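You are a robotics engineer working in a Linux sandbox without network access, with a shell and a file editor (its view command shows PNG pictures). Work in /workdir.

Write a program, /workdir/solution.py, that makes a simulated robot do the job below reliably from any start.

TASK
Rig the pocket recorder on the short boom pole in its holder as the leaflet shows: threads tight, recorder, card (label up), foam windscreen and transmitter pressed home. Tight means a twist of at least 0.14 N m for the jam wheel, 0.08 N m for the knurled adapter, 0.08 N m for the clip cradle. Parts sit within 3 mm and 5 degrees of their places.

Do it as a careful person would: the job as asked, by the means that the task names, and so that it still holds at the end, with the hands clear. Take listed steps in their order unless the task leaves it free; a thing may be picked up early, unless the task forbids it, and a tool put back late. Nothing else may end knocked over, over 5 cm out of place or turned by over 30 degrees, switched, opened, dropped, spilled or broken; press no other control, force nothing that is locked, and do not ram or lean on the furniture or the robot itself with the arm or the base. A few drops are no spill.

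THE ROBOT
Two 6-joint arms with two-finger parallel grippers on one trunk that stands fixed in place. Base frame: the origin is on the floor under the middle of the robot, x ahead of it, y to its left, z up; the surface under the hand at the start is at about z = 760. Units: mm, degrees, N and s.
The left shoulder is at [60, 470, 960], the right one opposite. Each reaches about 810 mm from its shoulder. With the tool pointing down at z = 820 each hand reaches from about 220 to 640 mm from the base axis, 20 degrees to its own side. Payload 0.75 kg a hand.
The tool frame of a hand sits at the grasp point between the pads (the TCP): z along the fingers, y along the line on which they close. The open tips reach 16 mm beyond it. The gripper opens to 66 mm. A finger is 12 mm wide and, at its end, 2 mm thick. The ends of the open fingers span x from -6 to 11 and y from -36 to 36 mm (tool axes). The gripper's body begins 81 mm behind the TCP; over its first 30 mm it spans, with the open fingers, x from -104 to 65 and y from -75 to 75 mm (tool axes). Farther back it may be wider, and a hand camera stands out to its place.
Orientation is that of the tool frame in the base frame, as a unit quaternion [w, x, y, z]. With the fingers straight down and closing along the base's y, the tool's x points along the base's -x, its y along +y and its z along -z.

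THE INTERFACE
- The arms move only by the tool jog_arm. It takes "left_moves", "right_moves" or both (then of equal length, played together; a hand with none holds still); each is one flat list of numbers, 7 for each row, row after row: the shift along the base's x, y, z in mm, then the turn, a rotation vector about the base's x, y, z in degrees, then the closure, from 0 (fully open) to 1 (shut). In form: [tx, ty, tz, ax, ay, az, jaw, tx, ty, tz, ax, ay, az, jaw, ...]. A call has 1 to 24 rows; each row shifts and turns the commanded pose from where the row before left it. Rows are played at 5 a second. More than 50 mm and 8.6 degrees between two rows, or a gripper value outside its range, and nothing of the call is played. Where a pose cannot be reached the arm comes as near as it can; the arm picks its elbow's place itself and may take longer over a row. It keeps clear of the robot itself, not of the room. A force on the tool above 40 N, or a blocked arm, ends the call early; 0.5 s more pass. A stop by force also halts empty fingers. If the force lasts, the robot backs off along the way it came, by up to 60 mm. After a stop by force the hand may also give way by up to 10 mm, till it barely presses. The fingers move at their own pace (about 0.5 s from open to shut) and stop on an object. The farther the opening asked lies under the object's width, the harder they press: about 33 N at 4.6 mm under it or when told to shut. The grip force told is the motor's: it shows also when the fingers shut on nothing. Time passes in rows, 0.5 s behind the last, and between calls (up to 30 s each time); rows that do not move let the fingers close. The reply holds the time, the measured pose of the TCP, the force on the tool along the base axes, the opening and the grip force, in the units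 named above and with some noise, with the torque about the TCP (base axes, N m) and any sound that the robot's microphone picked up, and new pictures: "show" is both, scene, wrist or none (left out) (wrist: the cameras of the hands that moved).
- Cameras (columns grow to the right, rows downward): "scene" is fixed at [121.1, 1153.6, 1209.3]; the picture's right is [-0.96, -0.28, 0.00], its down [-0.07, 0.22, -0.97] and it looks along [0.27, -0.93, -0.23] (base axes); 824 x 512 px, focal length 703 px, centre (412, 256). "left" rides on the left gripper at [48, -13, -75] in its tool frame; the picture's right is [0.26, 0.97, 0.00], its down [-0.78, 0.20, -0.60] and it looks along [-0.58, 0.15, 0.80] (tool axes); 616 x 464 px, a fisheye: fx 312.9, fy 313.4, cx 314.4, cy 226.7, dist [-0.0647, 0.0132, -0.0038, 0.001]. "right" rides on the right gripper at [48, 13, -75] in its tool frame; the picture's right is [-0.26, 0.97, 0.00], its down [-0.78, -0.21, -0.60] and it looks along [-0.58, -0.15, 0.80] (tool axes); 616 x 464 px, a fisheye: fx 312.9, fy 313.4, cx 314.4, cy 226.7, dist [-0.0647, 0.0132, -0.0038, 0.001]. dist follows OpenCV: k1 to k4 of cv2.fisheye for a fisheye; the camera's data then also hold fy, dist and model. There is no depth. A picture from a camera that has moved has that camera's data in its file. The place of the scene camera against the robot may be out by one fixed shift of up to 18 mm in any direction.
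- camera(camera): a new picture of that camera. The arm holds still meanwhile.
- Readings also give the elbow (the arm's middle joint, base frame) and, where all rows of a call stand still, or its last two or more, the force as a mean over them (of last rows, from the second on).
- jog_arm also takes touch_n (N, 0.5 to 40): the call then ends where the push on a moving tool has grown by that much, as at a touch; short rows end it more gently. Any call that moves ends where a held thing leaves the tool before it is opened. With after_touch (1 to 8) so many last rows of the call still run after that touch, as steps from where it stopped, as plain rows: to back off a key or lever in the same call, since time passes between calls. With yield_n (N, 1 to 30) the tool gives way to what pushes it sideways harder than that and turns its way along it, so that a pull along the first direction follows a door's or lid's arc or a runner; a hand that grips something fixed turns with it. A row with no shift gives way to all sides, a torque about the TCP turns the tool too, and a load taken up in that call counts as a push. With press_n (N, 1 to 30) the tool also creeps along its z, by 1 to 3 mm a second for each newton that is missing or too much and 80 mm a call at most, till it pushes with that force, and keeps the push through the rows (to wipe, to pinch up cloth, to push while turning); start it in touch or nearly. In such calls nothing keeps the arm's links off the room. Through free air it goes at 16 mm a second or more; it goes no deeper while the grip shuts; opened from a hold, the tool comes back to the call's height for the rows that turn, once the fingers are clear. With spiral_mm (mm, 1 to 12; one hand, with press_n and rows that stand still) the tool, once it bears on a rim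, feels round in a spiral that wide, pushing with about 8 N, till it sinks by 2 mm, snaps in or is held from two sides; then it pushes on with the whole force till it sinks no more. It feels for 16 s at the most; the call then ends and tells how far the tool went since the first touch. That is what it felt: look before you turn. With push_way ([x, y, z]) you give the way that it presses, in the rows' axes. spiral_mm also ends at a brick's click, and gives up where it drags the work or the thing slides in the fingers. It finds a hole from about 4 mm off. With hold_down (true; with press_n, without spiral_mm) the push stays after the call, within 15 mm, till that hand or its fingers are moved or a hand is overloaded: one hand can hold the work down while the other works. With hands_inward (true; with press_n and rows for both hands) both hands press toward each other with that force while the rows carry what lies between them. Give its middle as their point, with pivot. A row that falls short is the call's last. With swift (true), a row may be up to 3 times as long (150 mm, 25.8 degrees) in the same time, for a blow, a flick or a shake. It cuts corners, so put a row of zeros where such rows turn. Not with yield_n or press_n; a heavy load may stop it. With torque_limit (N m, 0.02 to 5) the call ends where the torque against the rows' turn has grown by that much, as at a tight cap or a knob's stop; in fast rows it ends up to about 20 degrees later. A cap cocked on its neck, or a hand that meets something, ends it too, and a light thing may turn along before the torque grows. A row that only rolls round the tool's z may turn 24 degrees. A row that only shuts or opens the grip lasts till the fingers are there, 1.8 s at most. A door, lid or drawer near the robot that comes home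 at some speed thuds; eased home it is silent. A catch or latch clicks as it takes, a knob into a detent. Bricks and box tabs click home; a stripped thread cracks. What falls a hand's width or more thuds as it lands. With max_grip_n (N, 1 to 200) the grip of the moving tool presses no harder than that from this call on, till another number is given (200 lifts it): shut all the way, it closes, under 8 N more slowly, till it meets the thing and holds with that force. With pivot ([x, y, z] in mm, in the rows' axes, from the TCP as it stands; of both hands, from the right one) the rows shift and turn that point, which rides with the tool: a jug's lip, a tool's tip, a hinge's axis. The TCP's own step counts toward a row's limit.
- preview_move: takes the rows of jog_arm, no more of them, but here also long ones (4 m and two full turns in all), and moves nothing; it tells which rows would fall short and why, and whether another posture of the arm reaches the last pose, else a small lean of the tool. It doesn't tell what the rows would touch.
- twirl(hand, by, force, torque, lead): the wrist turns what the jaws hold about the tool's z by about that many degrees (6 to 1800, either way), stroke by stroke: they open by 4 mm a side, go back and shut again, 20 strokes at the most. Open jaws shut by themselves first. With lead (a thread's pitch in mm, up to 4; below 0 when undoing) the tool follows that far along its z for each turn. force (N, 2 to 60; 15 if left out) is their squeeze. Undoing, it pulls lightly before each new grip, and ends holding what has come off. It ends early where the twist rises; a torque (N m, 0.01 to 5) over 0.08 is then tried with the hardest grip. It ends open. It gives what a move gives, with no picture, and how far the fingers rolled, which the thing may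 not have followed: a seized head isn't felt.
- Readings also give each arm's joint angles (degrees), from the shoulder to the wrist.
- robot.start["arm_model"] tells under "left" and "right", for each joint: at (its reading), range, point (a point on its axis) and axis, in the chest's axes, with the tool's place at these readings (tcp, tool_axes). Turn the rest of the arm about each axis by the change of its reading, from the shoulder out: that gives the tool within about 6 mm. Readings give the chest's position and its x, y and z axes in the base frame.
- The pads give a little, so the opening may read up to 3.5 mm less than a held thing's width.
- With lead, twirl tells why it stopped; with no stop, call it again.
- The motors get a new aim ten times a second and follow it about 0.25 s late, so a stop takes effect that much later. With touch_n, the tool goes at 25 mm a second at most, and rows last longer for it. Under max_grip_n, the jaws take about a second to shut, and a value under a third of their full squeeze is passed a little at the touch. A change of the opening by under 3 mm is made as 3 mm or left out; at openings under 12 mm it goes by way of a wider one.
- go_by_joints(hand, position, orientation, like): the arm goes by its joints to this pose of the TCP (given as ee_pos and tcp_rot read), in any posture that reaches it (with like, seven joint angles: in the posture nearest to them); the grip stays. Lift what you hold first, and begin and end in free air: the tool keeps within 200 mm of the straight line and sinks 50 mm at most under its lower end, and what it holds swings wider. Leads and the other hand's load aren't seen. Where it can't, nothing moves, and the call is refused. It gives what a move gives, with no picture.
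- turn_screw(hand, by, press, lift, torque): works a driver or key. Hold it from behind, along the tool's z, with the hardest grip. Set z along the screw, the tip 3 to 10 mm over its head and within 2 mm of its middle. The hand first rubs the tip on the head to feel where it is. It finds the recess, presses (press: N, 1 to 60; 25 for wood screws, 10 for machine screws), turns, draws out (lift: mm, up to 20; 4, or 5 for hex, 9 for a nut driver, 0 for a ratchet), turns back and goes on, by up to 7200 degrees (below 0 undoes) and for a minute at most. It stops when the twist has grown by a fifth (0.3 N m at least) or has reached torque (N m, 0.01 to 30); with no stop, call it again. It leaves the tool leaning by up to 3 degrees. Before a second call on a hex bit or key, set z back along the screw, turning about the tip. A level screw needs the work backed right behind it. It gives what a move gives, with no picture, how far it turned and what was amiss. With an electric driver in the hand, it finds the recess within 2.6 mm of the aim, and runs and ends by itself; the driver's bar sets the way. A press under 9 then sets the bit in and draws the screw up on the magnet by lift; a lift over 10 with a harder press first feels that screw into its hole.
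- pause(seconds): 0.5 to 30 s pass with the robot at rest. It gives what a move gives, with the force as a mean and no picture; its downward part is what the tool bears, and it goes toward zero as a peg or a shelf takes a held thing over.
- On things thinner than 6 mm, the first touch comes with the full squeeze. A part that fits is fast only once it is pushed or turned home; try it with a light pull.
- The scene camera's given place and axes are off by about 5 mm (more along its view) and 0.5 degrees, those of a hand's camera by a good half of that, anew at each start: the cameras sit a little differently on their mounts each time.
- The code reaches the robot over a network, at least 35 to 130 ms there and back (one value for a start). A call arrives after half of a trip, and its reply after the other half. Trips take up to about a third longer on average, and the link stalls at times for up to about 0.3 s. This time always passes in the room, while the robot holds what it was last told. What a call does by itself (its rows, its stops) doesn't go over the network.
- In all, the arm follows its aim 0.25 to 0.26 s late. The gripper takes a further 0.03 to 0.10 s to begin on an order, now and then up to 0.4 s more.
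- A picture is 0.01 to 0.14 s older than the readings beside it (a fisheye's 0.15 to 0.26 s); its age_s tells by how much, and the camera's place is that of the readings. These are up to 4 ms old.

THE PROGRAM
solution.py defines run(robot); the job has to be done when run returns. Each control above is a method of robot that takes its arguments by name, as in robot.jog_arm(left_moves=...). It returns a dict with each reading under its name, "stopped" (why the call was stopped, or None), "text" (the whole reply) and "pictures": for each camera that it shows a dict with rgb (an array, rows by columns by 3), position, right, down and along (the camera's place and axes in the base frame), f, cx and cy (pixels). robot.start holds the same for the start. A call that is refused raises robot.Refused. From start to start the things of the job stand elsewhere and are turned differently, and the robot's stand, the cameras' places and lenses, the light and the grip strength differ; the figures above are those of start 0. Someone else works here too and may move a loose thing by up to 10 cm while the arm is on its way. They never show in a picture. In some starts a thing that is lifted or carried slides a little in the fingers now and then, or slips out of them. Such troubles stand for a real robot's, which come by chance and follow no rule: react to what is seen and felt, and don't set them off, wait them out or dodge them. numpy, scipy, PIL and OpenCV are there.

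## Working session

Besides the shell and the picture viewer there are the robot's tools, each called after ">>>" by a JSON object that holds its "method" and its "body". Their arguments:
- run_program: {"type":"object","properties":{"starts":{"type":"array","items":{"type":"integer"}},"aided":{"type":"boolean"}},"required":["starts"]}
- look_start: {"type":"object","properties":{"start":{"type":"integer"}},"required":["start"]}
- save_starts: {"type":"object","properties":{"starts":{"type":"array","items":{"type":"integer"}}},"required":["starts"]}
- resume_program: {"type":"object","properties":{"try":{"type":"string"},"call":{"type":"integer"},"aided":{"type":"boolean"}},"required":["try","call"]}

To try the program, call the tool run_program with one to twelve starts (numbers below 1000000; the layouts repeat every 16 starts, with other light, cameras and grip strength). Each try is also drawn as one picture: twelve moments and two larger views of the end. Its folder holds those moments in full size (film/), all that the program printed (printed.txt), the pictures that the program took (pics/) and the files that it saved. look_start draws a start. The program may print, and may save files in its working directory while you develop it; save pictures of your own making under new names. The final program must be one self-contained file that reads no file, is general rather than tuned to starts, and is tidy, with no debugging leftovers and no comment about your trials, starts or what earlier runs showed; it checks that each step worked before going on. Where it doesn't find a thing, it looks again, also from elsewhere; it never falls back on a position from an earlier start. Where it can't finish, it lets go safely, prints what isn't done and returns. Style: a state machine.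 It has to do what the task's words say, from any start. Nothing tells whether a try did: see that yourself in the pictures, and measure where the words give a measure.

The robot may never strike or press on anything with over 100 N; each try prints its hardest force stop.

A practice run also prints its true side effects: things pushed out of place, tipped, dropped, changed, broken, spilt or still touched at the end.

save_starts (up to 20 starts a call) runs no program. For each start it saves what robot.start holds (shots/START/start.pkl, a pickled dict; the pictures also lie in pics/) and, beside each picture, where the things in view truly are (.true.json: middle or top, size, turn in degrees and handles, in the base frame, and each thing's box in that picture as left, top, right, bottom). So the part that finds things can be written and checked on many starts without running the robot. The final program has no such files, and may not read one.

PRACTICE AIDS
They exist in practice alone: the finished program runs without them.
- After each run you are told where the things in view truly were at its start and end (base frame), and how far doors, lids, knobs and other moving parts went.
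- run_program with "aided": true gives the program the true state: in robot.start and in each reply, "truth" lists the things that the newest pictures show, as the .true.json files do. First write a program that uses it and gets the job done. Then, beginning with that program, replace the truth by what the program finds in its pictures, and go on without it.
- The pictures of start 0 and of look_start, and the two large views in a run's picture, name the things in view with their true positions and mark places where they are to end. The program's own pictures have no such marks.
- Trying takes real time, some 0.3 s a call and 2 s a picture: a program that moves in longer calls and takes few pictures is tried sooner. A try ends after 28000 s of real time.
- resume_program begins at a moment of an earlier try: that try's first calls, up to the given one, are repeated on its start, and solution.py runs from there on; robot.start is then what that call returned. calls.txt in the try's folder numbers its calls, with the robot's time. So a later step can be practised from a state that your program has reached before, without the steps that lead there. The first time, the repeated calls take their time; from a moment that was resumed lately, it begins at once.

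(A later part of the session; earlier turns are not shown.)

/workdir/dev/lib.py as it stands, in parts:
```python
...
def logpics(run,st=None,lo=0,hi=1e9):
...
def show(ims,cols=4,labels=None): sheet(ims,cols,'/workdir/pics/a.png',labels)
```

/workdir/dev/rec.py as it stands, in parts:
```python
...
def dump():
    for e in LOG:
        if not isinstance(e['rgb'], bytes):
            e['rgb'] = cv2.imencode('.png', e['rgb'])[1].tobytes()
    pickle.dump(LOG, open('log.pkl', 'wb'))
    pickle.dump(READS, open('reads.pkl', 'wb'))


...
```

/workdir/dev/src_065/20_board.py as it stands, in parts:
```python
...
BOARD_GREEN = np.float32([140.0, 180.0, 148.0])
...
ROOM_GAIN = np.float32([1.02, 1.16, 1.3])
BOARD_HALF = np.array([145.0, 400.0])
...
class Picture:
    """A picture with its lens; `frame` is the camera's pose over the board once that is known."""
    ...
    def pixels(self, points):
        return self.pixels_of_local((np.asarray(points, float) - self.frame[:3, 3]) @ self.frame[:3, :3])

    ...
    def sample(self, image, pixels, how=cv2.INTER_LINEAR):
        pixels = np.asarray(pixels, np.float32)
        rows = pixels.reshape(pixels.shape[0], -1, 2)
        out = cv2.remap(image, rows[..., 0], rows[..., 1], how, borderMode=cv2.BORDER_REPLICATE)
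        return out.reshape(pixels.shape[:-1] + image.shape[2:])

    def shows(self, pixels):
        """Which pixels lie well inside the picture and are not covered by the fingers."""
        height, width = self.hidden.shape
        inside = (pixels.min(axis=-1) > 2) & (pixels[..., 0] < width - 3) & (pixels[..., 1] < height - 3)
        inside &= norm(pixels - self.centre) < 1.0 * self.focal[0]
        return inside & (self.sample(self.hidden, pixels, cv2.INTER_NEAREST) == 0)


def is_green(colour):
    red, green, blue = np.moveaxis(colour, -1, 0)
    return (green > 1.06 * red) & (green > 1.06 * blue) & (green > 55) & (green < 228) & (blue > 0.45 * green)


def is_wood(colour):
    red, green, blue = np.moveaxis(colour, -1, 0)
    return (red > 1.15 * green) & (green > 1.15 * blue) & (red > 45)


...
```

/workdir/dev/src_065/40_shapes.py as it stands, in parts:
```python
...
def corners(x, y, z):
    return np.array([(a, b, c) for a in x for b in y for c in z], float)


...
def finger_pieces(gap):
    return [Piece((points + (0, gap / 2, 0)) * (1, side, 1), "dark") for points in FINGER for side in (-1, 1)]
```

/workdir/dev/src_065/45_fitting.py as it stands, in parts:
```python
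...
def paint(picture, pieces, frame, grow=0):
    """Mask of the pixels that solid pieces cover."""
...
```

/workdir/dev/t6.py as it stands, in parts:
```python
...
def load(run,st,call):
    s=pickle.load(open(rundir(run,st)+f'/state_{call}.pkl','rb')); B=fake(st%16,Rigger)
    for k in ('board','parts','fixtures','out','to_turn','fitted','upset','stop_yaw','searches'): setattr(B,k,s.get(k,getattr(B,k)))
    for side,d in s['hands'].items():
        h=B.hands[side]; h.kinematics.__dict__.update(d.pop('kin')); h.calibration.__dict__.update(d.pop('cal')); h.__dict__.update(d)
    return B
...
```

```bash
cd /workdir; cp -r src dev/src_065; grep -v '^look\|tight/wide' runs/065_start165/notes.txt | cut -c1-190 | head -70; cat dev/lib.py | head -70
```

```text
CHECKPOINT 0 find the board
CHECKPOINT 4 find the parts
holder [ 75.6 -10.8   0.3] 0.21 11
stock wheel (array([-43.9,  80.6,  -0. ]), np.float64(0.27))
stock transmitter (array([ -61.7, -160.5,    8.4]), 0.8)
stock cradle (array([ 237.2, -566.8,  -15.5]), 0.25)
stock recorder (array([-69. , -36.3,  -0.1]), 0.64)
stock foam (array([  98.8, -301.1,   20.6]), 0.6)
stock adapter (array([ 54.6, 361.4,   9.3]), 0.65)
stock card (array([ -75.7, -280.7,   -0.6]), 0.57)
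CHECKPOINT 43 start the wheel
stud [75.7  0.4  0.3] 0.64
find wheel 27000 (array([-103.5,   80.6,    0.4]), array([0., 0., 1.]), 0.74, 'TRUTH [-0.5  0.7  0. ] tilt 0/0')
find wheel 240 (array([-103.5,   80.6,    9.3]), array([ 0., -0., -1.]), 0.62, 'TRUTH [-0.5  0.7 -0.3] tilt 179/0')
TROUBLE 93 start the wheel no grip reaches the wheel 
   TRUE jam wheel [310.0, 80.0, 776.0] -45.0 0
CHECKPOINT 98 start the wheel
stud [56.9 22.   1.2] 0.31
find wheel 239 (array([-124.6,  102.5,   24.7]), array([-0., -1.,  0.]), 0.06, 'TRUTH [-21.4  17.9  19.7] tilt 89/0')
find wheel 239 (array([-124.6,  102.5,   24.7]), array([-0., -1.,  0.]), 0.06, 'TRUTH [-21.4  17.9  19.7] tilt 89/0')
find wheel 5367 (array([-44. ,  80.9,   0.6]), array([-0.,  0.,  1.]), 0.65, 'TRUTH [59.1  0.9  0.2] tilt 0/0')
find wheel 239 (array([-44. ,  80.7,   0.4]), array([ 0., -0.,  1.]), 0.71, 'TRUTH [58.9  0.7 -0. ] tilt 0/0')
plan wheel left grip [-0.  -0.3 -1. ] [ 0.   1.  -0.3] 47.0 direct None
refit wheel [-0.2  0.1 -0.2  0.1  0.3 -0.5] 0.62 1.0 TRUTH [58.9  0.5 -0.2] tilt 0/0
take wheel [-0.5  0.3 -0.2 -0.2 -0.   0.1] [-2.7  5.4  1.5]
inspect wheel [ 0.  -0.2  0.9 -1.5 -0.  -0. ] 0.34 0.83 46.3 TRUTH [59.1  0.6 -0.5] tilt 1/0
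inspect wheel [-0.   0.1  0.1 -0.2 -0.3 -0. ] 0.48 0.83 46.3 TRUTH [59.1  0.8  0.5] tilt 0/2
over c 151 part [ 56.2  20.9 105.2] tilt 0.6 yaw 44.5 F [-3.5  2.2 -0.5] spin -0.03 Mz 0.05 gap 46.3
inspect wheel [ 0.  -0.1 -0.1  0.2  0.  -0. ] 0.53 0.83 46.3 TRUTH [59.5  0.6 -0. ] tilt 0/3
plunged c 154 part [57.5 21.6 98.4] tilt 0.8 yaw 44.5 F [-2.5  3.8 -0.5] spin 0.05 Mz -0.05 gap 46.3
sunk c 155 part [59.7 22.6 92.9] tilt 0.4 yaw 45.3 F [ 7.  -7.8 -0.5] spin 0.03 Mz -0.04 gap 46.3
seated c 156 part [58.6 23.4 88.9] tilt 0.3 yaw 45.3 F [ 2.9 -4.5  0.8] spin 0.02 Mz 0.00 gap 46.3
seated c 157 part [58.  22.7 86.1] tilt 0.1 yaw 45.3 F [ 0.5 -1.9  1.4] spin -0.03 Mz 0.03 gap 46.3
turned c 158 part [57.6 23.4 84.8] tilt 0.6 yaw -14.6 F [-8.1  7.4 -0.1] spin -0.04 Mz 0.05 gap 46.3
inspect wheel [-0.1  0.3  0.5  1.3  0.1 -0. ] 0.64 0.83 46.3 TRUTH [59.3  1.3  1. ] tilt 1/2
pulled c 161 part [57.3 23.5 89.4] tilt 1.6 yaw -14.9 F [ 0.8 -1.2 -2.5] spin 0.08 Mz -0.06 gap 46.3
inspect wheel [ 0.1  0.  -0.2 -1.  -0.1 -0. ] 0.54 0.84 46.3 TRUTH [59.4  0.6  0.2] tilt 0/1
over c 172 part [ 57.2  22.3 104.6] tilt 0.4 yaw 45.3 F [-1.6  1.6  0. ] spin -0.01 Mz 0.00 gap 46.3
inspect wheel [ 0.1 -0.3 -0.3 -0.1  0.  -0. ] 0.54 0.83 46.3 TRUTH [59.8  0.7  0.7] tilt 0/3
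plunged c 175 part [56.7 21.8 95.1] tilt 0.9 yaw 45.0 F [-3.7  5.   0.5] spin -0.04 Mz 0.05 gap 46.3
sunk c 176 part [55.8 22.5 86.2] tilt 0.5 yaw 44.9 F [ 6.7 -9.4 -0.8] spin 0.05 Mz -0.04 gap 46.3
seated c 177 part [55.1 23.  80.8] tilt 0.5 yaw 44.9 F [ 1.5 -1.9  1.9] spin 0.04 Mz -0.02 gap 46.3
seated c 178 part [53.8 24.1 70.3] tilt 1.3 yaw 44.9 F [ 1.3 -1.4  1.8] spin -0.00 Mz 0.00 gap 46.3
turned c 179 part [54.2 23.4 82.8] tilt 0.8 yaw -15.1 F [-7.7  7.9  0.3] spin -0.03 Mz 0.06 gap 46.3
inspect wheel [-0.1  0.3  0.5  0.9  0.1 -0.1] 0.63 0.83 46.3 TRUTH [59.9  0.6  0.5] tilt 1/2
pulled c 182 part [54.9 22.7 88.9] tilt 1.2 yaw -15.2 F [ 8.1 -8.7 -1.2] spin 0.09 Mz -0.10 gap 46.3
inspect wheel [ 0.1  0.2 -0.1 -1.  -0.1 -0. ] 0.51 0.84 46.3 TRUTH [59.8  1.4  1. ] tilt 0/1
over c 191 part [ 56.6  21.8 104.5] tilt 0.5 yaw 44.8 F [ 0.9 -1.2  0.1] spin -0.06 Mz 0.07 gap 46.3
inspect wheel [ 0.  -0.3 -0.3  0.  -0.1 -0. ] 0.51 0.83 46.3 TRUTH [59.4  1.1  0.7] tilt 1/3
plunged c 194 part [56.4 22.2 93.1] tilt 1.4 yaw 45.1 F [-6.2  7.8 -0.3] spin 0.08 Mz -0.07 gap 46.3
sunk c 195 part [54.4 22.  83.7] tilt 0.8 yaw 45.1 F [  6.  -10.4  -2. ] spin -0.03 Mz 0.04 gap 46.3
seated c 196 part [54.  22.3 79.6] tilt 0.6 yaw 44.8 F [ 2.4 -4.1  1.1] spin -0.08 Mz 0.07 gap 46.3
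seated c 197 part [54.5 24.6 73. ] tilt 0.7 yaw 44.9 F [ 0.8 -1.8  1.6] spin 0.03 Mz -0.03 gap 46.3
turned c 198 part [53.7 24.2 81. ] tilt 1.2 yaw -15.0 F [-7.2  8.3 -0.4] spin -0.01 Mz 0.02 gap 46.3
inspect wheel [-0.1  0.2  0.2  0.5  0.2 -0. ] 0.62 0.84 46.3 TRUTH [59.4  0.7  0.5] tilt 1/3
pulled c 201 part [54.3 24.9 84.9] tilt 1.7 yaw -14.7 F [ 6.  -6.2 -1.9] spin 0.06 Mz -0.07 gap 46.3
inspect wheel [ 0.   0.  -0.1 -0.1 -0.1  0. ] 0.54 0.83 46.3 TRUTH [59.5  1.1  0.1] tilt 0/2
over c 212 part [ 57.5  22.2 105.7] tilt 0.5 yaw 45.0 F [-1.5  2.8 -2.1] spin -0.05 Mz 0.06 gap 46.3
inspect wheel [-0.   0.1  0.1  0.1 -0.  -0. ] 0.45 0.84 46.3 TRUTH [59.8  1.1  0.2] tilt 0/1
plunged c 215 part [58.8 21.1 99.6] tilt 0.6 yaw 44.9 F [-0.1  0.5  1.8] spin -0.03 Mz 0.02 gap 46.3
inspect wheel [ 0.  -0.1 -0.1  0.1  0.  -0. ] 0.53 0.83 46.3 TRUTH [59.1  0.7  0.7] tilt 0/2
plunged c 218 part [57.1 21.7 96.1] tilt 0.7 yaw 44.9 F [-0.7  2.4  1.2] spin -0.05 Mz 0.05 gap 46.3
sunk c 219 part [54.9 21.3 90. ] tilt 0.5 yaw 44.8 F [ 4.8 -7.9 -0.4] spin -0.04 Mz 0.05 gap 46.3
seated c 220 part [55.4 22.4 83.9] tilt 0.5 yaw 44.8 F [ 1.3 -3.1  1.7] spin 0.01 Mz -0.03 gap 46.3
seated c 221 part [55.4 22.6 78.9] tilt 0.6 yaw 45.0 F [ 0.3 -0.3  2.1] spin 0.06 Mz -0.05 gap 46.3
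turned c 222 part [53.4 23.5 83.1] tilt 1.0 yaw -15.1 F [-7.6  7.6 -0.5] spin -0.05 Mz 0.07 gap 46.3
inspect wheel [-0.1  0.1  0.2 -0.1  0.1 -0. ] 0.62 0.84 46.3 TRUTH [59.3  1.2  1. ] tilt 0/2
pulled c 225 part [53.3 23.2 89.4] tilt 0.8 yaw -15.1 F [ 6.1 -7.2 -1.8] spin 0.05 Mz -0.06 gap 46.3
inspect wheel [ 0.1 -0.2 -0.3 -0.3 -0.2 -0. ] 0.55 0.83 46.3 TRUTH [59.4  0.4  0.3] tilt 0/1
over c 233 part [ 56.3  22.9 104.1] tilt 0.5 yaw 45.2 F [-0.4  1.2 -0.5] spin 0.03 Mz -0.03 gap 46.3
import glob,pickle,json,os,sys,time
for _f in sorted(glob.glob('/workdir/src/*.py')): exec(compile(open(_f).read(),_f,'exec'))
from tools import sheet,save,zoom,truth,start
np.set_printoptions(linewidth=200,suppress=True,precision=2)
def told(d): return pose(d['position'],Rotation.from_matrix(np.column_stack([d['right'],d['down'],d['along']])).as_matrix())
def oldlog(run): return pickle.load(open(glob.glob(f'/workdir/runs/{run}*/log.pkl')[0],'rb'))
def pics(name='loc004'):
    out=[]
    for e in pickle.load(open(f'/workdir/dev/{name}.pkl','rb')):
        P=Picture(e['data']); P.frame=e['frame']; P.e=e; out.append(P)
    return out
def plane(P,frame,u0,u1,v0,v1,res,gamma=1.0,tick=10):
    """picture resampled on the xy plane of frame"""
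    us=np.arange(u0,u1,res); vs=np.arange(v1,v0,-res); U,V=np.meshgrid(us,vs)
    px=P.pixels(apply(frame,np.stack([U,V,0*U],-1).reshape(-1,3))).reshape(U.shape+(2,)).astype(np.float32)
    im=cv2.remap(P.rgb,px[...,0],px[...,1],cv2.INTER_CUBIC); im=(255*(im/255.)**gamma).astype(np.uint8)
    for u in range(int(math.ceil(u0/tick))*tick,int(u1),tick):
        x=int((u-u0)/res); cv2.line(im,(x,0),(x,8),(255,255,0),1); cv2.putText(im,str(u),(x-10,20),0,0.38,(255,255,0),1,cv2.LINE_AA)
        for v in range(int(math.ceil(v0/tick))*tick,int(v1),tick): im[max(0,int((v1-v)/res)-1):int((v1-v)/res)+1,max(0,x-1):x+1]=(255,0,255)
    for v in range(int(math.ceil(v0/tick))*tick,int(v1),tick):
        y=int((v1-v)/res); cv2.line(im,(0,y),(8,y),(255,255,0),1); cv2.putText(im,str(v),(10,y+4),0,0.38,(255,255,0),1,cv2.LINE_AA)
    return im
def draw(P,items,z=3,size=None,gamma=0.8,reach=2,covers=()):
    """zoomed overlay of [(pieces,frame)]"""
    Es=[Edges(P,p,f,reach,covers) for p,f in items]; Es=[e for e in Es if e.count]
    px=np.vstack([e.pixels for e in Es]) if Es else np.array([[0,0],[616,464]]); c=(px.min(0)+px.max(0))/2
    size=size or 400; z=min(6,size/(np.ptp(px,axis=0).max()+24)); o=c-size/2/z
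    M=np.array([[1/z,0,o[0]],[0,1/z,o[1]]]); im=cv2.warpAffine(P.rgb,M,(size,size),flags=cv2.INTER_CUBIC|cv2.WARP_INVERSE_MAP)
    im=(255*(im/255.)**gamma).astype(np.uint8)
    for e in Es:
        for p,s,of in zip(e.pixels,e.strength,e.offset):
            u=((p-o)*z*4).round().astype(int); cv2.circle(im,tuple(map(int,u)),4,(0,255,255) if s>.25 and abs(of)<1 else (255,0,255),-1,cv2.LINE_AA,2)
    return im
def balance(P):
    g=is_green(P.soft); P.soft=P.soft*(np.array([140,180,148])/np.median(P.soft[g],axis=0)).astype(np.float32)
def rundir(run,st=None): return sorted(glob.glob(f'/workdir/runs/{run:03d}_start{st if st is not None else "*"}'))[0]
_LOG={}
def logpics(run,st=None,lo=0,hi=1e9):
    out=[]
    if (run,st) not in _LOG: _LOG.clear(); _LOG[run,st]=pickle.load(open(rundir(run,st)+'/log.pkl','rb'))
    for e in _LOG[run,st]:
        if not lo<=e['call']<=hi: continue
        P=Picture(dict(rgb=cv2.imdecode(np.frombuffer(e['rgb'],np.uint8),1),**e['lens'])); P.e=e
        P.frame,P.tool,P.located=e['frame'],e['tool'],e['located']; P.soft=P.soft*e['gain']
        P.fingers=P.hidden=paint(P,finger_pieces(e['gap']),P.tool,3); out.append(P)
    return out
NAMES={'wheel':'jam wheel','adapter':'knurled adapter','cradle':'clip cradle','recorder':'pocket recorder','card':'recorder card','foam':'foam windscreen','transmitter':'plug-in transmitter'}
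def true_places(st):
    T=truth(st%16); b=np.array(T['work board']['centre'],float); b[2]=771
    return {k:(np.array(T[v]['centre'])-b,T[v]['yaw'],T[v]['tilt']) for k,v in NAMES.items()}
def note(*a): print(*a)
def off_truth(*a): return ''
class FakeRobot:
    def __init__(s,st): s.start=start(st)
def true_frames(st):
    T=true_places(st); out={}
    out['holder']=flat(75.3,.2,0,0); out['stud']=flat(75.3,.2,0,0)
    def put(n,up,yaw_dir,axis):
        F=resting(n,up,T[n][0][:2],0.0); d=F[:3,axis]; out[n]=squared_up(n,resting(n,up,T[n][0][:2],yaw_dir-math.degrees(math.atan2(d[1],d[0]))))
    put('wheel',EZ,0,0); put('adapter',EY,T['adapter'][1]-90,2); put('cradle',TAIL_DOWN if T['cradle'][2]>10 else EZ,T['cradle'][1]+90,1)
    put('recorder',EZ,T['recorder'][1]+90,1); put('card',EZ,180,1); put('foam',EY,0,2); put('transmitter',EY,180,2)
    return out
def fake(st,cls=None):
    B=(cls or Handler)(FakeRobot(st)); T=truth(st); b=np.array(T['work board']['centre'],float); b[2]=771; B.board=b
    for h in B.hands.values(): h.calibration.terms[:3]=b
    B.parts=true_frames(st); B.fixtures=boxes_at(np.eye(4),[((-112,-100),(266,298),(0,16)),((-83,-67),(-300,-260),(0,14))])
    return B
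def held(run,st,name):
    L=logpics(run,st); return [(i,P,L[i+1].e['seat'] if i+1<len(L) else P.e['seat']) for i,P in enumerate(L) if P.e['load']==name]
def show(ims,cols=4,labels=None): sheet(ims,cols,'/workdir/pics/a.png',labels)
```

```bash
cd /workdir; grep '^look' runs/065_start165/notes.txt | head -24; cat src/20_board.py; cat src/30_calibration.py
```

```text
look 0 call 8 left True [69.9  3.9 -0.9 -3.  -0.4 -3. ]
look 1 call 11 left True [-0.8 -0.2  1.6 -0.3  0.1  0.4]
look 2 call 14 left True [ 0.2 -1.7 -0.8  0.2 -0.2 -0.3]
look 3 call 17 left True [ 1.2 -0.6  0.3 -0.  -0.2  0.1]
look 4 call 20 left True [-0.5 -0.2  0.3  0.1 -0.1 -0.3]
look 5 call 23 left False [ 0.2 -0.1  0.3 -0.   0.1 -0.1]
look 6 call 27 right True [12.9 -1.2 -5.1 -4.4  0.5  0.5]
look 7 call 30 right True [-0.8  1.3 -0.3 -0.1 -0.3 -0. ]
look 8 call 33 right True [-3.7  0.9 -1.2 -0.3 -0.3 -0.1]
look 9 call 36 right True [ 0.6  1.   0.  -0.  -0.  -0.1]
look 10 call 39 right True [-1.1  0.8 -0.9 -0.3 -0.1  0. ]
look 11 call 42 right True [ 0.1  1.2 -0.3 -0.  -0.1  0. ]
look 12 call 46 right True [ 0.   0.6  0.6 -0.  -0.3 -0.1]
look 13 call 49 right True [-0.   0.2  0.2  0.   0.1  0.1]
look 14 call 53 left True [ 0.1 -0.  -0.1 -0.1  0.1  0. ]
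look 15 call 56 left False [-0.1  0.1 -0.   0.   0.   0. ]
look 16 call 59 left True [ 0.6 -0.   0.1 -0.  -0.   0. ]
look 17 call 62 left False [-0.1  0.  -0.1 -0.  -0.  -0. ]
look 18 call 65 left False [ 0.1 -0.1  0.1 -0.  -0.   0. ]
look 19 call 69 right True [ 0.1 -0.8  1.1  0.2 -0.3  0. ]
look 20 call 72 right True [-0.2  0.  -0.3 -0.1  0.   0. ]
look 21 call 75 right True [-0.6 -0.  -1.7 -0.2 -0.1  0. ]
look 22 call 78 right True [-0.   0.6  0.1 -0.  -0.1 -0.1]
look 23 call 81 right True [-1.4  0.3 -1.  -0.1 -0.1 -0. ]
# ----------------------------------------------------------------------------------------------------------------------
# Pictures, and the board as a measuring target
# ----------------------------------------------------------------------------------------------------------------------
BOARD_LEVEL = 771.0
BOARD_GREEN = np.float32([140.0, 180.0, 148.0])
# Factors on red, green and blue that roughly make up for the warm light of the room.
ROOM_GAIN = np.float32([1.02, 1.16, 1.3])
BOARD_HALF = np.array([145.0, 400.0])
GRID_PITCH = np.array([19.814, 20.0])
GRID_LINES = [GRID_PITCH[0] * np.arange(-6.5, 7.0),
              GRID_PITCH[1] * np.arange(-19.0, 20.0) + np.resize([0.16, -0.31, 0.0, 0.31, -0.16], 39)]


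class Picture:
    """A picture with its lens; `frame` is the camera's pose over the board once that is known."""

    def __init__(self, data):
        self.rgb = np.asarray(data["rgb"])
        self.soft = cv2.GaussianBlur(self.rgb.astype(np.float32), (0, 0), 0.8) + 2.0
        self.focal = np.array([data["f"], data.get("fy", data["f"])], float)
        self.centre = np.array([data["cx"], data["cy"]], float)
        self.dist = np.array(data["dist"], float) if "dist" in data else None
        self.frame = np.eye(4)
        self.located = False
        self.hidden = np.zeros(self.rgb.shape[:2], np.uint8)

    def balance(self, gain, leeway):
        """Take out the camera's colour cast. Where enough has the board's hue under the factors known so far
        (as green, and as warm within the leeway), they are renewed from it. Gives the factors."""
        for _ in range(2):
            red, green, blue = np.moveaxis(np.log(self.soft * gain / BOARD_GREEN), -1, 0)
            board = (np.abs(green - (red + blue) / 2) < 0.06) & (np.abs(red - blue) < leeway)
            board &= (self.soft[..., 1] > 55) & (self.hidden == 0)
            if board.sum() > 8000:
                gain = BOARD_GREEN / np.median(self.soft[board], axis=0)
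        self.soft = self.soft * gain
        return gain

    def bulge(self, angle):
        square = angle * angle
        return 1 + square * (self.dist[0] + square * (self.dist[1] + square * (self.dist[2] + square * self.dist[3])))

    def pixels_of_local(self, points):
        if self.dist is None:
            return points[..., :2] / np.maximum(points[..., 2:], 1.0) * self.focal + self.centre
        radius = norm(points[..., :2]) + 1e-9
        angle = np.minimum(np.arctan2(radius, points[..., 2]), 1.6)
        return points[..., :2] * (angle * self.bulge(angle) / radius)[..., None] * self.focal + self.centre

    def pixels(self, points):
        return self.pixels_of_local((np.asarray(points, float) - self.frame[:3, 3]) @ self.frame[:3, :3])

    def local_rays(self, pixels):
        offset = (np.asarray(pixels, float) - self.centre) / self.focal
        if self.dist is None:
            return unit(np.concatenate([offset, np.ones_like(offset[..., :1])], axis=-1))
        radius = norm(offset) + 1e-9
        angle = radius
        for _ in range(6):
            angle = radius / self.bulge(angle)
        return np.concatenate([offset * (np.sin(angle) / radius)[..., None], np.cos(angle)[..., None]], axis=-1)

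    def rays(self, pixels):
        return self.local_rays(pixels) @ self.frame[:3, :3].T

    def sample(self, image, pixels, how=cv2.INTER_LINEAR):
        pixels = np.asarray(pixels, np.float32)
        rows = pixels.reshape(pixels.shape[0], -1, 2)
        out = cv2.remap(image, rows[..., 0], rows[..., 1], how, borderMode=cv2.BORDER_REPLICATE)
        return out.reshape(pixels.shape[:-1] + image.shape[2:])

    def shows(self, pixels):
        """Which pixels lie well inside the picture and are not covered by the fingers."""
        height, width = self.hidden.shape
        inside = (pixels.min(axis=-1) > 2) & (pixels[..., 0] < width - 3) & (pixels[..., 1] < height - 3)
        inside &= norm(pixels - self.centre) < 1.0 * self.focal[0]
        return inside & (self.sample(self.hidden, pixels, cv2.INTER_NEAREST) == 0)


def is_green(colour):
    red, green, blue = np.moveaxis(colour, -1, 0)
    return (green > 1.06 * red) & (green > 1.06 * blue) & (green > 55) & (green < 228) & (blue > 0.45 * green)


def is_wood(colour):
    red, green, blue = np.moveaxis(colour, -1, 0)
    return (red > 1.15 * green) & (green > 1.15 * blue) & (red > 45)


def find_board(shots):
    """Rough place of the board in the base frame: the rectangle that best covers the green in the cameras' pictures."""
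    cell, low = 10.0, np.array([0.0, -1000.0])
    votes = np.zeros((100, 200), np.float32)
    for data in shots:
        picture = Picture(data)
        picture.balance(ROOM_GAIN, 0.25)
        picture.frame = pose(np.array(data["position"]) - BOARD_LEVEL * EZ,
                             np.column_stack([data["right"], data["down"], data["along"]]))
        spots = np.stack(np.meshgrid(*(np.arange(n) + 0.5 for n in votes.shape), indexing="ij"), axis=-1) * cell + low
        local = apply(inverse(picture.frame), np.c_[spots.reshape(-1, 2), np.zeros(votes.size)])
        pixels = picture.pixels_of_local(local)
        colour = picture.sample(picture.soft, pixels)
        good = picture.shows(pixels) & (local[:, 2] > 0) & (picture.frame[2, 3] > 0.3 * norm(local))
        votes += (good * (1.0 * is_green(colour) - 1.0 * is_wood(colour))).reshape(votes.shape)
    size = (2 * BOARD_HALF / cell).astype(int) | 1
    score = cv2.boxFilter(votes, -1, (int(size[1]), int(size[0])), normalize=False, borderType=cv2.BORDER_CONSTANT)
    best = np.argwhere(score >= score.max() - 2.0).mean(axis=0)
    return np.r_[(best + 0.5) * cell + low, BOARD_LEVEL]


def grid_points(picture):
    """Sub-pixel points on the bright lines of the green board, with the lines' directions."""
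    board = cv2.morphologyEx(is_green(picture.soft).astype(np.uint8), cv2.MORPH_CLOSE, np.ones((7, 7), np.uint8))
    board = cv2.erode(board & (picture.hidden == 0), np.ones((9, 9), np.uint8))
    light = np.log(cv2.GaussianBlur(picture.soft.mean(axis=2), (0, 0), 1.0) + 6.0)
    dy, dx = np.gradient(light)
    dxy, dxx = np.gradient(dx)
    dyy = np.gradient(dy, axis=0)
    spread = np.hypot((dxx - dyy) / 2, dxy)
    across, along = (dxx + dyy) / 2 - spread, (dxx + dyy) / 2 + spread
    rows, columns = np.nonzero((board > 0) & (across < -0.005) & (np.abs(along) < -0.35 * across))
    at = (rows, columns)
    angle = 0.5 * np.arctan2(2 * dxy[at], dxx[at] - dyy[at])
    normal = np.stack([-np.sin(angle), np.cos(angle)], axis=1)
    offset = -normal * ((dx[at] * normal[:, 0] + dy[at] * normal[:, 1]) / across[at])[:, None]
    keep = np.abs(offset).max(axis=1) <= 0.55
    points, ways = (np.stack([columns, rows], axis=1) + offset)[keep], np.exp(1j * angle[keep])
    if len(points) < 50:
        return points[:0], points[:0]
    near = cKDTree(points).query(points, 24)[1]
    offsets = (points[near] - points[:, None]) @ np.array([1.0, 1j])
    same = ((np.abs((offsets / ways[:, None]).imag) < 1.0 + 0.15 * np.abs(offsets)) & (np.abs(offsets) < 12.0)
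            & (np.abs((ways[near] / ways[:, None]).real) > 0.9))
    offsets -= (same * offsets).sum(axis=1, keepdims=True) / same.sum(axis=1, keepdims=True)
    angle, keep = 0.5 * np.angle((same * offsets ** 2).sum(axis=1)), same.sum(axis=1) >= 5
    return points[keep], np.stack([np.cos(angle), np.sin(angle)], axis=1)[keep]


class GridFit:
    """The pose of a camera from the grid in its picture, starting from a rough guess."""

    def __init__(self, picture, guess):
        self.picture, self.guess = picture, guess
        self.points, directions = grid_points(picture)
        self.rays = picture.local_rays(self.points)
        self.planes = unit(np.cross(self.rays, picture.local_rays(self.points + 0.5 * directions)))
        self.frame = guess.copy()
        self.axis = np.zeros(len(self.points), int)
        self.usable = np.zeros(len(self.points), bool)
        self.information = np.zeros((6, 6))
        self.support = 0

    def orient(self, rough):
        """Turn the camera until the lines run along the board's axes."""
        rotation = self.frame[:3, :3]
        for scale in (0.15, 0.1, 0.07, 0.05, 0.04, 0.03, 0.03) if rough else (0.05,):
            planes = self.planes @ rotation.T
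            along = (np.abs(planes[:, 1]) < np.abs(planes[:, 0])).astype(int)
            error = planes[np.arange(len(planes)), along]
            self.axis, self.usable = 1 - along, np.abs(error) < 0.15
            if rough:
                slope = np.cross(planes, np.eye(3)[along])
                weighted = slope / (1 + (error[:, None] / scale) ** 2) ** 2
                step = np.linalg.solve(weighted.T @ slope + 0.5 * np.eye(3), -weighted.T @ error)
                rotation = cv2.Rodrigues(step)[0] @ rotation
        self.frame = pose(self.frame[:3, 3], rotation)

    def place(self, span):
        """Height from the size of the cells; position from their phase, in the cell nearest to the guess."""
        rays = self.rays @ self.frame[:3, :3].T
        steep = self.usable & (rays[:, 2] < -0.4)
        heights = self.frame[2, 3] + np.arange(-span, span, 0.25)
        waves = [np.exp(2j * np.pi * np.outer(heights, (rays[:, a] / -rays[:, 2])[steep & (self.axis == a)][::3])
                        / GRID_PITCH[a]).sum(axis=1) for a in (0, 1)]
        best = np.argmax(np.abs(waves[0]) + np.abs(waves[1]))
        self.frame[2, 3] = heights[best]
        for a in (0, 1):
            position = GRID_LINES[a][7] - np.angle(waves[a][best]) / (2 * np.pi) * GRID_PITCH[a]
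            self.frame[a, 3] = position + GRID_PITCH[a] * round((self.frame[a, 3] - position) / GRID_PITCH[a])

    def choose_cell(self, cells):
        """Shift by whole cells until the green ends where the board does."""
        rows, columns = np.mgrid[4:self.picture.rgb.shape[0]:4, 4:self.picture.rgb.shape[1]:4]
        pixels = np.stack([columns.ravel(), rows.ravel()], axis=1).astype(float)
        rays = self.picture.local_rays(pixels) @ self.frame[:3, :3].T
        keep = self.picture.shows(pixels) & (rays[:, 2] < -0.35)
        colour = self.picture.soft[rows.ravel(), columns.ravel()][keep]
        spots = (self.frame[:3, 3] - rays * (self.frame[2, 3] / rays[:, 2:]))[keep, :2]
        green, wood = spots[is_green(colour)], spots[is_wood(colour)]
        scores = []
        shifts = [np.array([i, j]) * GRID_PITCH for i in range(-cells, cells + 1) for j in range(-cells, cells + 1)]
        for shift in shifts:
            beyond = (np.abs(green + shift) > BOARD_HALF + 3).any(axis=1).sum()
            within = (np.abs(wood + shift) < BOARD_HALF - 3).all(axis=1).sum()
            scores.append(beyond + within)
        order = np.argsort(scores)
        self.frame[:2, 3] += shifts[order[0]]
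        return scores[order[1]] - scores[order[0]]

    def polish(self, scales, trust):
        """Least squares on the distance of each point to its line; `trust` holds the guess's spread in mm and degrees."""
        count = np.arange(len(self.rays))
        prior = np.diag(np.repeat(1.0 / np.array(trust) ** 2, 3))
        for scale in scales:
            position, rotation = self.frame[:3, 3], self.frame[:3, :3]
            rays = self.rays @ rotation.T
            spots = position - rays * (position[2] / np.minimum(rays[:, 2:], -1e-3))
            good = self.usable & (rays[:, 2] < -0.2) & (np.abs(spots[:, :2]) < BOARD_HALF - 11).all(axis=1)
            line = np.zeros(len(rays))
            for a in (0, 1):
                mine = self.axis == a
                line[mine] = GRID_LINES[a][np.abs(spots[mine, a, None] - GRID_LINES[a]).argmin(axis=1)]
            normal = np.eye(3)[self.axis] * position[2]
            normal[:, 2] = line - position[self.axis]
            length = norm(normal)
            normal /= length[:, None]
            slope = np.zeros((len(rays), 6))
            slope[count, self.axis] = -rays[:, 2] / length
            slope[:, 2] = rays[count, self.axis] / length
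            slope[:, 3:] = np.radians(np.cross(rays, normal))
            slope *= self.picture.focal[0]
            error = (normal * rays).sum(axis=1) * self.picture.focal[0]
            weight = 0.3 * good / (1 + (error / scale) ** 2) ** 2
            self.information = (slope * weight[:, None]).T @ slope
            pull = (slope * weight[:, None]).T @ error
            away = np.r_[position - self.guess[:3, 3], turn_of(rotation @ self.guess[:3, :3].T)]
            step = np.linalg.solve(self.information + prior, -pull - prior @ away)
            self.frame = pose(position + step[:3], turn(step[3:]) @ rotation)
            near = good & (np.abs(error) < 0.8)
            counts = [int((near & (self.axis == a)).sum()) for a in (0, 1)]
            shares = [counts[a] / max(1, (good & (self.axis == a)).sum()) for a in (0, 1)]
            self.support = min(counts) if min(shares) > 0.6 else 0
        return self.support

    def solve(self, cells=0):
        """True if the grid fixed the pose. With `cells`, the guess may be out by so many cells."""
        if len(self.points) < 150:
            return False
        if not cells:
            self.orient(False)
            if self.polish((4, 3, 2, 1.2, 0.8, 0.6, 0.6), (3.0, 1.0)) >= 60:
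                return True
            self.frame = self.guess.copy()
        self.orient(True)
        self.place(25.0 if cells else 10.0)
        if cells:
            if self.choose_cell(cells) < 50:
                return False
            self.guess = self.frame.copy()
        return self.polish((3, 2, 1.2, 0.8, 0.6, 0.6), (10.0, 5.0)) >= 150
# ----------------------------------------------------------------------------------------------------------------------
# Calibration: from joint readings to the true places of tool and camera
# ----------------------------------------------------------------------------------------------------------------------
def nominal_mount(side):
    mirror = 1.0 if side == "right" else -1.0
    along = unit([-0.58, -0.153 * mirror, 0.80])
    right = unit([-0.255 * mirror, 0.967, 0.0])
    right = unit(right - along * (right @ along))
    return pose((48.4, 12.7 * mirror, -75.0), np.column_stack([right, np.cross(along, right), along]))


def small_steps(first, second):
    """Shift and small turn from one frame to another in the outer axes, for arrays of frames."""
    change = second[..., :3, :3] @ np.swapaxes(first[..., :3, :3], -1, -2)
    skew = np.stack([change[..., 2, 1] - change[..., 1, 2], change[..., 0, 2] - change[..., 2, 0],
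                     change[..., 1, 0] - change[..., 0, 1]], axis=-1)
    return np.concatenate([second[..., :3, 3] - first[..., :3, 3], np.degrees(skew / 2)], axis=-1)


def gravity_levers(q):
    """How far upper arm, forearm and hand reach out level, as shares of their lengths."""
    upper, fore, roll, pitch = np.radians([q[..., 1] + 11.0, q[..., 1] + q[..., 2], q[..., 3], q[..., 4]])
    hand = np.sin(fore) * np.cos(roll) * np.cos(pitch) + np.cos(fore) * np.sin(pitch)
    return np.sin(upper), np.sin(fore), hand


class Calibration:
    """Terms: place of the board (3), joint offsets (6), sag under gravity (3), seat of the camera on the tool (6)."""
    SPREAD = np.array([30.0, 30.0, 10.0] + [2.0] * 6 + [0.3] * 3 + [4.0] * 3 + [0.5] * 3)
    SCATTER = np.array([0.4] * 3 + [0.08] * 3)

    def __init__(self, kinematics, side, board):
        self.kinematics, self.nominal = kinematics, nominal_mount(side)
        self.expected = np.r_[board, np.zeros(15)]
        self.terms = self.expected.copy()
        self.sightings, self.seats = [], []
        self.mount = self.nominal
        self.latest = None

    def bend(self, q, terms):
        upper, fore, hand = gravity_levers(q)
        none = np.zeros_like(upper)
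        return terms[3:9] + np.stack([none, terms[9] * (upper + 0.6 * fore), terms[10] * fore, none,
                                      terms[11] * hand, none], axis=-1)

    def modelled(self, q, terms):
        return pose(-terms[:3]) @ self.kinematics.forward(q + self.bend(q, terms))

    def remainder(self, q):
        """What the model missed in the latest picture, fading with the change of posture."""
        if self.latest is None:
            return np.eye(4)
        then, place, step = self.latest
        step = step * math.exp(-(norm(q - then) / 25.0) ** 2)
        return pose(place + step[:3], turn(step[3:])) @ pose(-place)

    def tool(self, q):
        return self.remainder(q) @ self.modelled(q, self.terms)

    def joints(self, frames):
        """The readings at which the tool truly has these frames (without the remainder)."""
        q = self.kinematics.backward(shifted(frames, self.terms[:3]))
        return q - self.bend(q, self.terms)

    def add_sighting(self, q, camera, information):
        spread = np.linalg.inv(information + 1e-3 * np.eye(6))
        self.sightings.append((q, camera, np.linalg.cholesky(np.linalg.inv(spread + np.diag(self.SCATTER ** 2))).T))
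        self.refit()
        modelled = self.modelled(q, self.terms) @ self.mount
        missed = small_steps(modelled, camera)
        share = np.diag(self.SCATTER ** 2) @ np.linalg.inv(spread + np.diag(self.SCATTER ** 2))
        self.latest = q, modelled[:3, 3], share @ missed

    def add_seat(self, mount, information):
        spread = np.linalg.inv(information + 1e-3 * np.eye(6)) + np.diag((self.SCATTER * [1, 1, 1, 3, 3, 3]) ** 2)
        self.seats.append((mount, np.linalg.cholesky(np.linalg.inv(spread)).T))
        self.refit()

    def seated(self, terms):
        return pose(self.nominal[:3, 3] + terms[12:15], turn(terms[15:]) @ self.nominal[:3, :3])

    def misfits(self, terms):
        mount = self.seated(terms)
        rows = [white @ small_steps(seen, mount) for seen, white in self.seats]
        if self.sightings:
            q, seen, white = (np.array(column) for column in zip(*self.sightings))
            rows += list((white @ small_steps(seen, self.modelled(q, terms) @ mount)[..., None])[..., 0])
        return np.array(rows)

    def refit(self):
        for _ in range(3):
            error, slope = jacobian(self.misfits, self.terms)
            weight = 1.0 / (1.0 + (norm(error) / 6.0) ** 2) if len(self.sightings) > 3 else np.ones(len(error))
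            weighted = (slope * weight[:, None, None]).reshape(-1, len(self.terms))
            prior = 1.0 / self.SPREAD ** 2
            self.terms = self.terms - np.linalg.solve(
                weighted.T @ slope.reshape(weighted.shape) + np.diag(prior),
                weighted.T @ error.ravel() + prior * (self.terms - self.expected))
        self.mount = self.seated(self.terms)
```

```bash
cd /workdir/dev; cat > t20.py <<'E'
from lib import *
L=logpics(65,165,0,43)
ims=[]
for P in L:
    im=P.rgb.copy()
    pts=np.array([(x,y,0) for x in np.linspace(-BOARD_HALF[0],BOARD_HALF[0],30) for y in (-BOARD_HALF[1],BOARD_HALF[1])]+[(x,y,0) for y in np.linspace(-BOARD_HALF[1],BOARD_HALF[1],90) for x in (-BOARD_HALF[0],BOARD_HALF[0])])
    for u in P.pixels(pts):
        if np.isfinite(u).all() and abs(u).max()<2000: cv2.circle(im,tuple(int(v) for v in u),2,(255,0,255),-1)
    ims.append(cv2.resize(im,(462,348)))
show(ims,4,['%s %s'%(P.e['side'],P.located) for P in L])
E
python t20.py
```

```text
(no output)
```

View /workdir/pics/a.png

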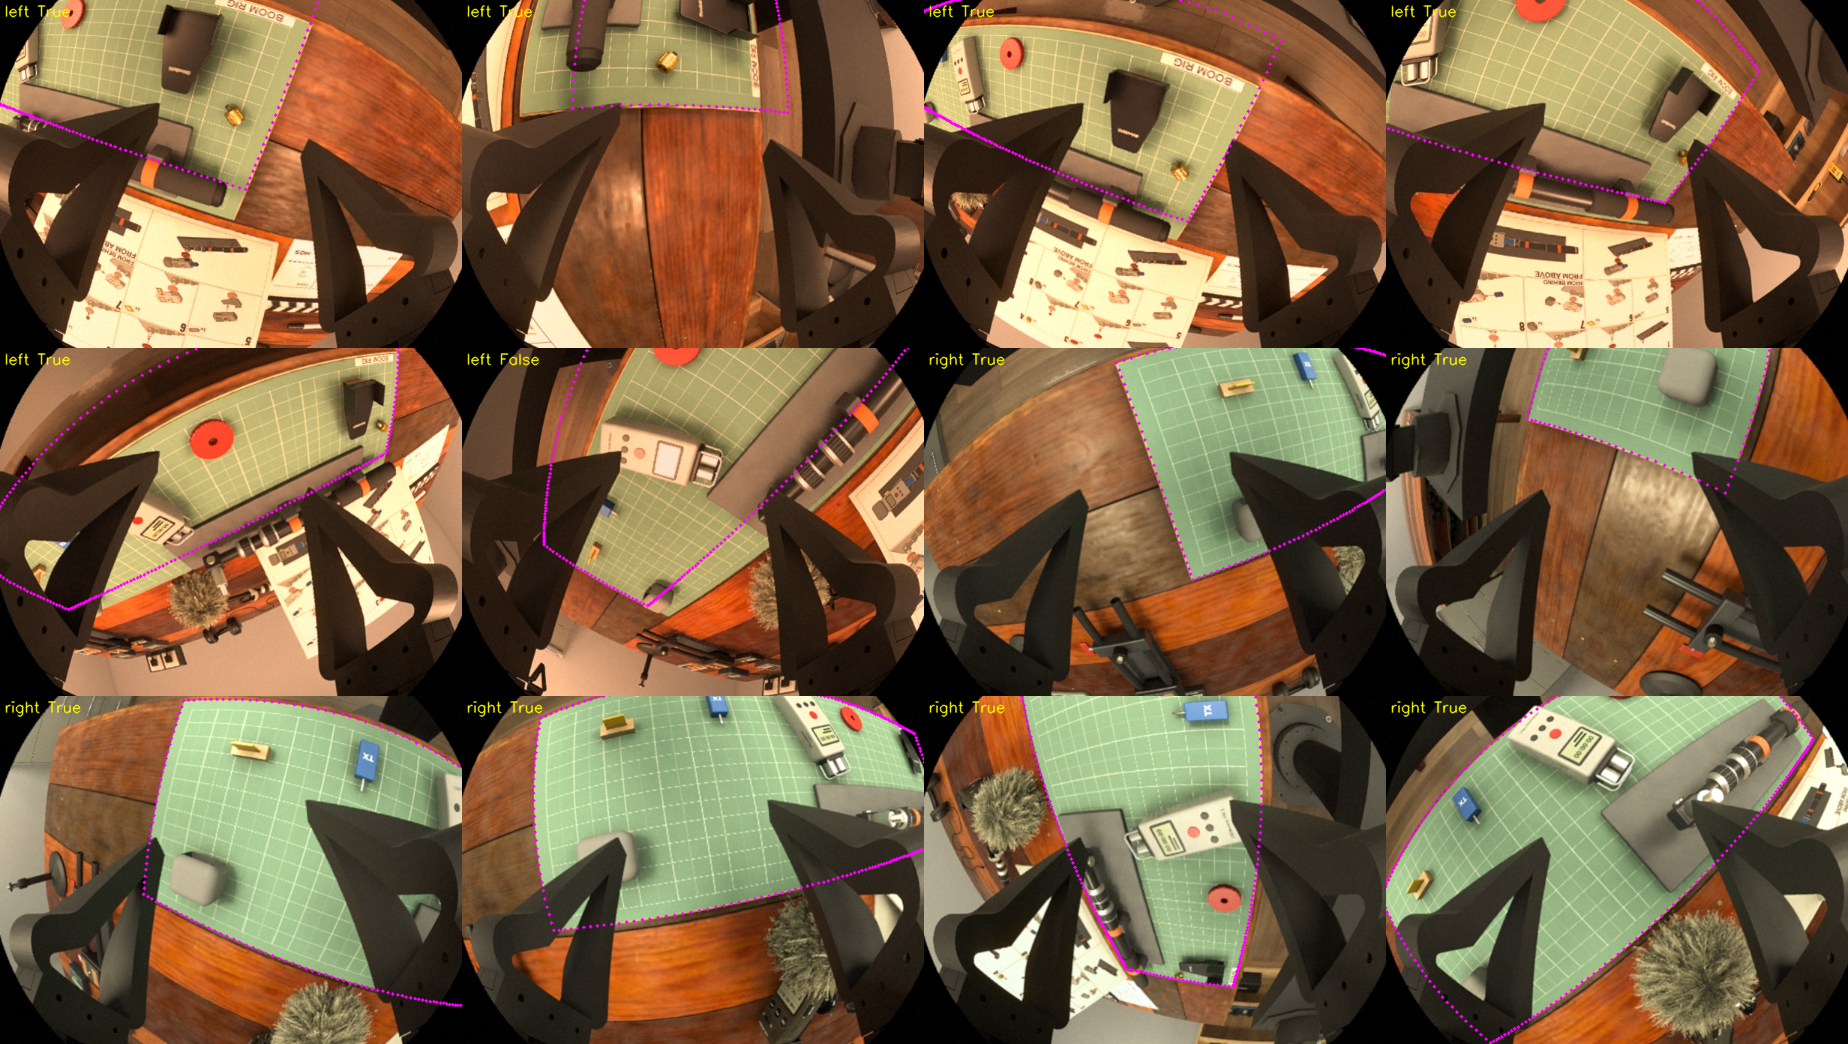

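```bash
cd /workdir/dev; cat > t20.py <<'E'
from lib import *
L=logpics(65,165,0,43)
ims=[]
for P in L[:3]+L[6:7]:
    print(P.e['side'],P.e['gain'])
    im=np.clip(P.soft,0,255).astype(np.uint8); m=im.copy(); m[is_green(P.soft)]=(0,255,0); m[is_wood(P.soft)]=(255,0,0)
    ims+= [cv2.resize(im,(400,300)),cv2.resize(m,(400,300))]
show(ims,4)
P=L[0]; raw=P.soft/P.e['gain']
for u,v in ((150,60),(340,170),(330,100),(100,160),(480,150)):
    c=np.median(raw[v-4:v+5,u-4:u+5].reshape(-1,3),axis=0); r,g,b=np.log(c*ROOM_GAIN/BOARD_GREEN); print((u,v),c,'greenness %.3f warmth %.3f'%(g-(r+b)/2,r-b))
E
python t20.py
cat > t21.py <<'E'
from lib import *
# the board's hue in the first hand pictures of every try, under the room's gain
out={}
for d in sorted(glob.glob('/workdir/runs/06[0-5]_*')+glob.glob('/workdir/runs/05[3-9]_*')):
    f=d+'/log.pkl'
    if not os.path.exists(f): continue
    L=pickle.load(open(f,'rb'))
    for side in ('left','right'):
        E=[e for e in L if e['side']==side and e['call']<60]
        if not E or E[0]['call']>40: continue
        out[int(d.split('start')[1]),side]=[{k:e[k] for k in ('rgb','lens','frame','tool','located','gap','gain','q','call')} for e in E[:6]]
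pickle.dump(out,open('first_views.pkl','wb')); print(len(out))
E
time python t21.py
```

```text
left [1.02 1.16 1.3 ]
left [1.02 1.16 1.3 ]
left [1.02 1.16 1.3 ]
right [0.89 0.97 1.08]
(150, 60) [184.68 172.79 110.57] greenness -0.026 warmth 0.326
(340, 170) [198.2  184.92 119.87] greenness -0.034 warmth 0.316
(330, 100) [189.17 177.85 113.66] greenness -0.023 warmth 0.322
(100, 160) [68.93 49.88 31.9 ] greenness -0.154 warmth 0.584
(480, 150) [191.31  93.95  50.05] greenness -0.257 warmth 1.154
226
real	0m5.760s
user	0m2.343s
sys	0m2.973s
```

View /workdir/pics/a.png

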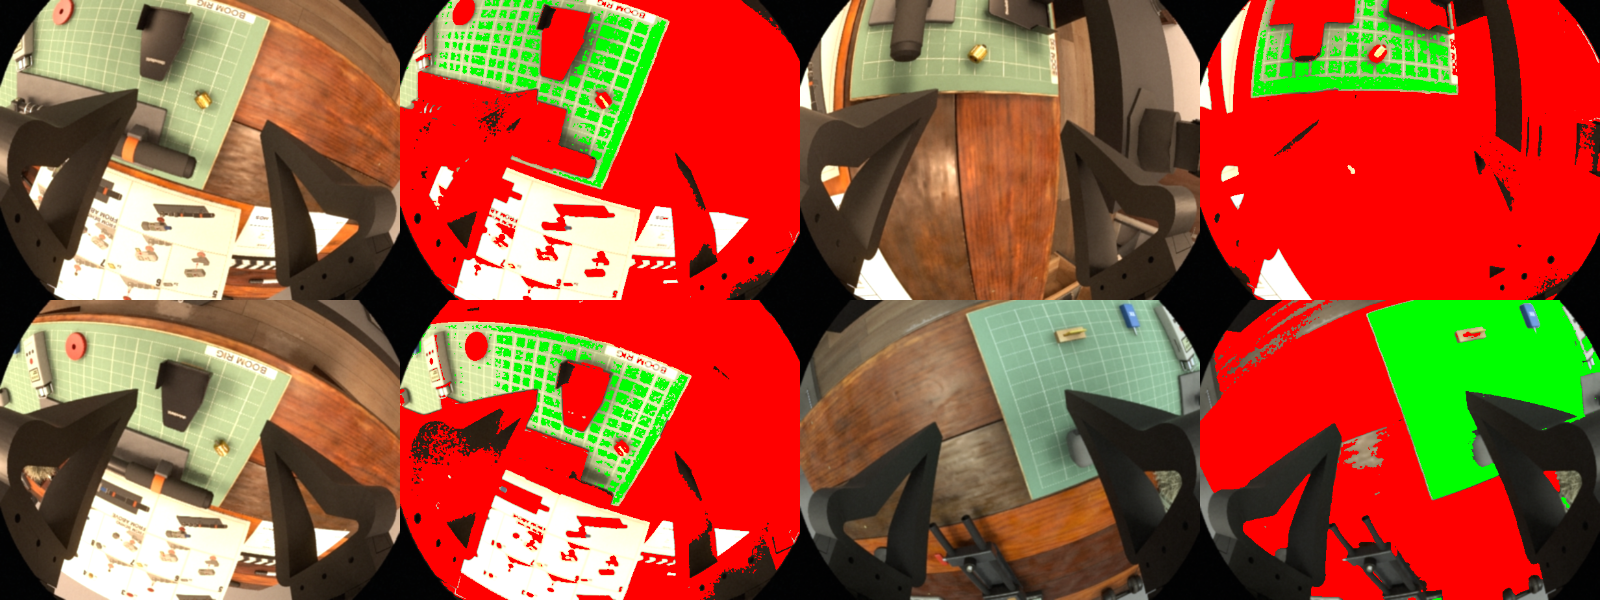

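```bash
cd /workdir/dev; cat > t22.py <<'E'
from lib import *
D=pickle.load(open('first_views.pkl','rb'))
def pic(e):
    P=Picture(dict(rgb=cv2.imdecode(np.frombuffer(e['rgb'],np.uint8),1),**e['lens'])); P.frame,P.tool=e['frame'],e['tool']
    P.fingers=P.hidden=paint(P,finger_pieces(e['gap']),P.tool,14); return P
if __name__=='__main__':
    rows=[]
    for k,E in D.items():
        P=pic(E[0]); pts=corners(np.arange(-120,0,6.),np.arange(-380,381,6.),(0,)); px=P.pixels(pts); ok=P.shows(px)
        if ok.sum()<50 or not E[0]['located']: print('skip',k); continue
        c=np.median(P.sample(P.soft,px)[ok],axis=0); r,g,b=np.log(c*ROOM_GAIN/BOARD_GREEN)
        rows.append((k[0],g-(r+b)/2,r-b,g,np.abs(np.log(E[0]['gain']*c/BOARD_GREEN)).max()))
    R=np.array(rows); np.set_printoptions(precision=3)
    print('mean',R.mean(0)[1:],'sd',R.std(0)[1:]); print(np.percentile(R[:,1:],[0,1,5,50,95,99,100],axis=0))
    print(R[np.argsort(-R[:,4])[:5]])
E
python t22.py
```

```text
skip (79, 'left')
skip (113, 'left')
mean [ 0.009 -0.014  0.047  0.052] sd [0.017 0.062 0.122 0.038]
[[-0.055 -0.204 -0.347  0.001]
 [-0.03  -0.153 -0.254  0.004]
 [-0.02  -0.117 -0.15   0.009]
 [ 0.01  -0.01   0.062  0.046]
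 [ 0.037  0.079  0.233  0.117]
 [ 0.045  0.116  0.293  0.162]
 [ 0.05   0.362  0.498  0.296]]
[[165.     -0.055   0.362   0.059   0.296]
 [130.      0.014   0.059  -0.011   0.185]
 [164.     -0.022  -0.015  -0.31    0.166]
 [160.      0.013  -0.036  -0.059   0.147]
 [207.     -0.038   0.093   0.048   0.139]]
```

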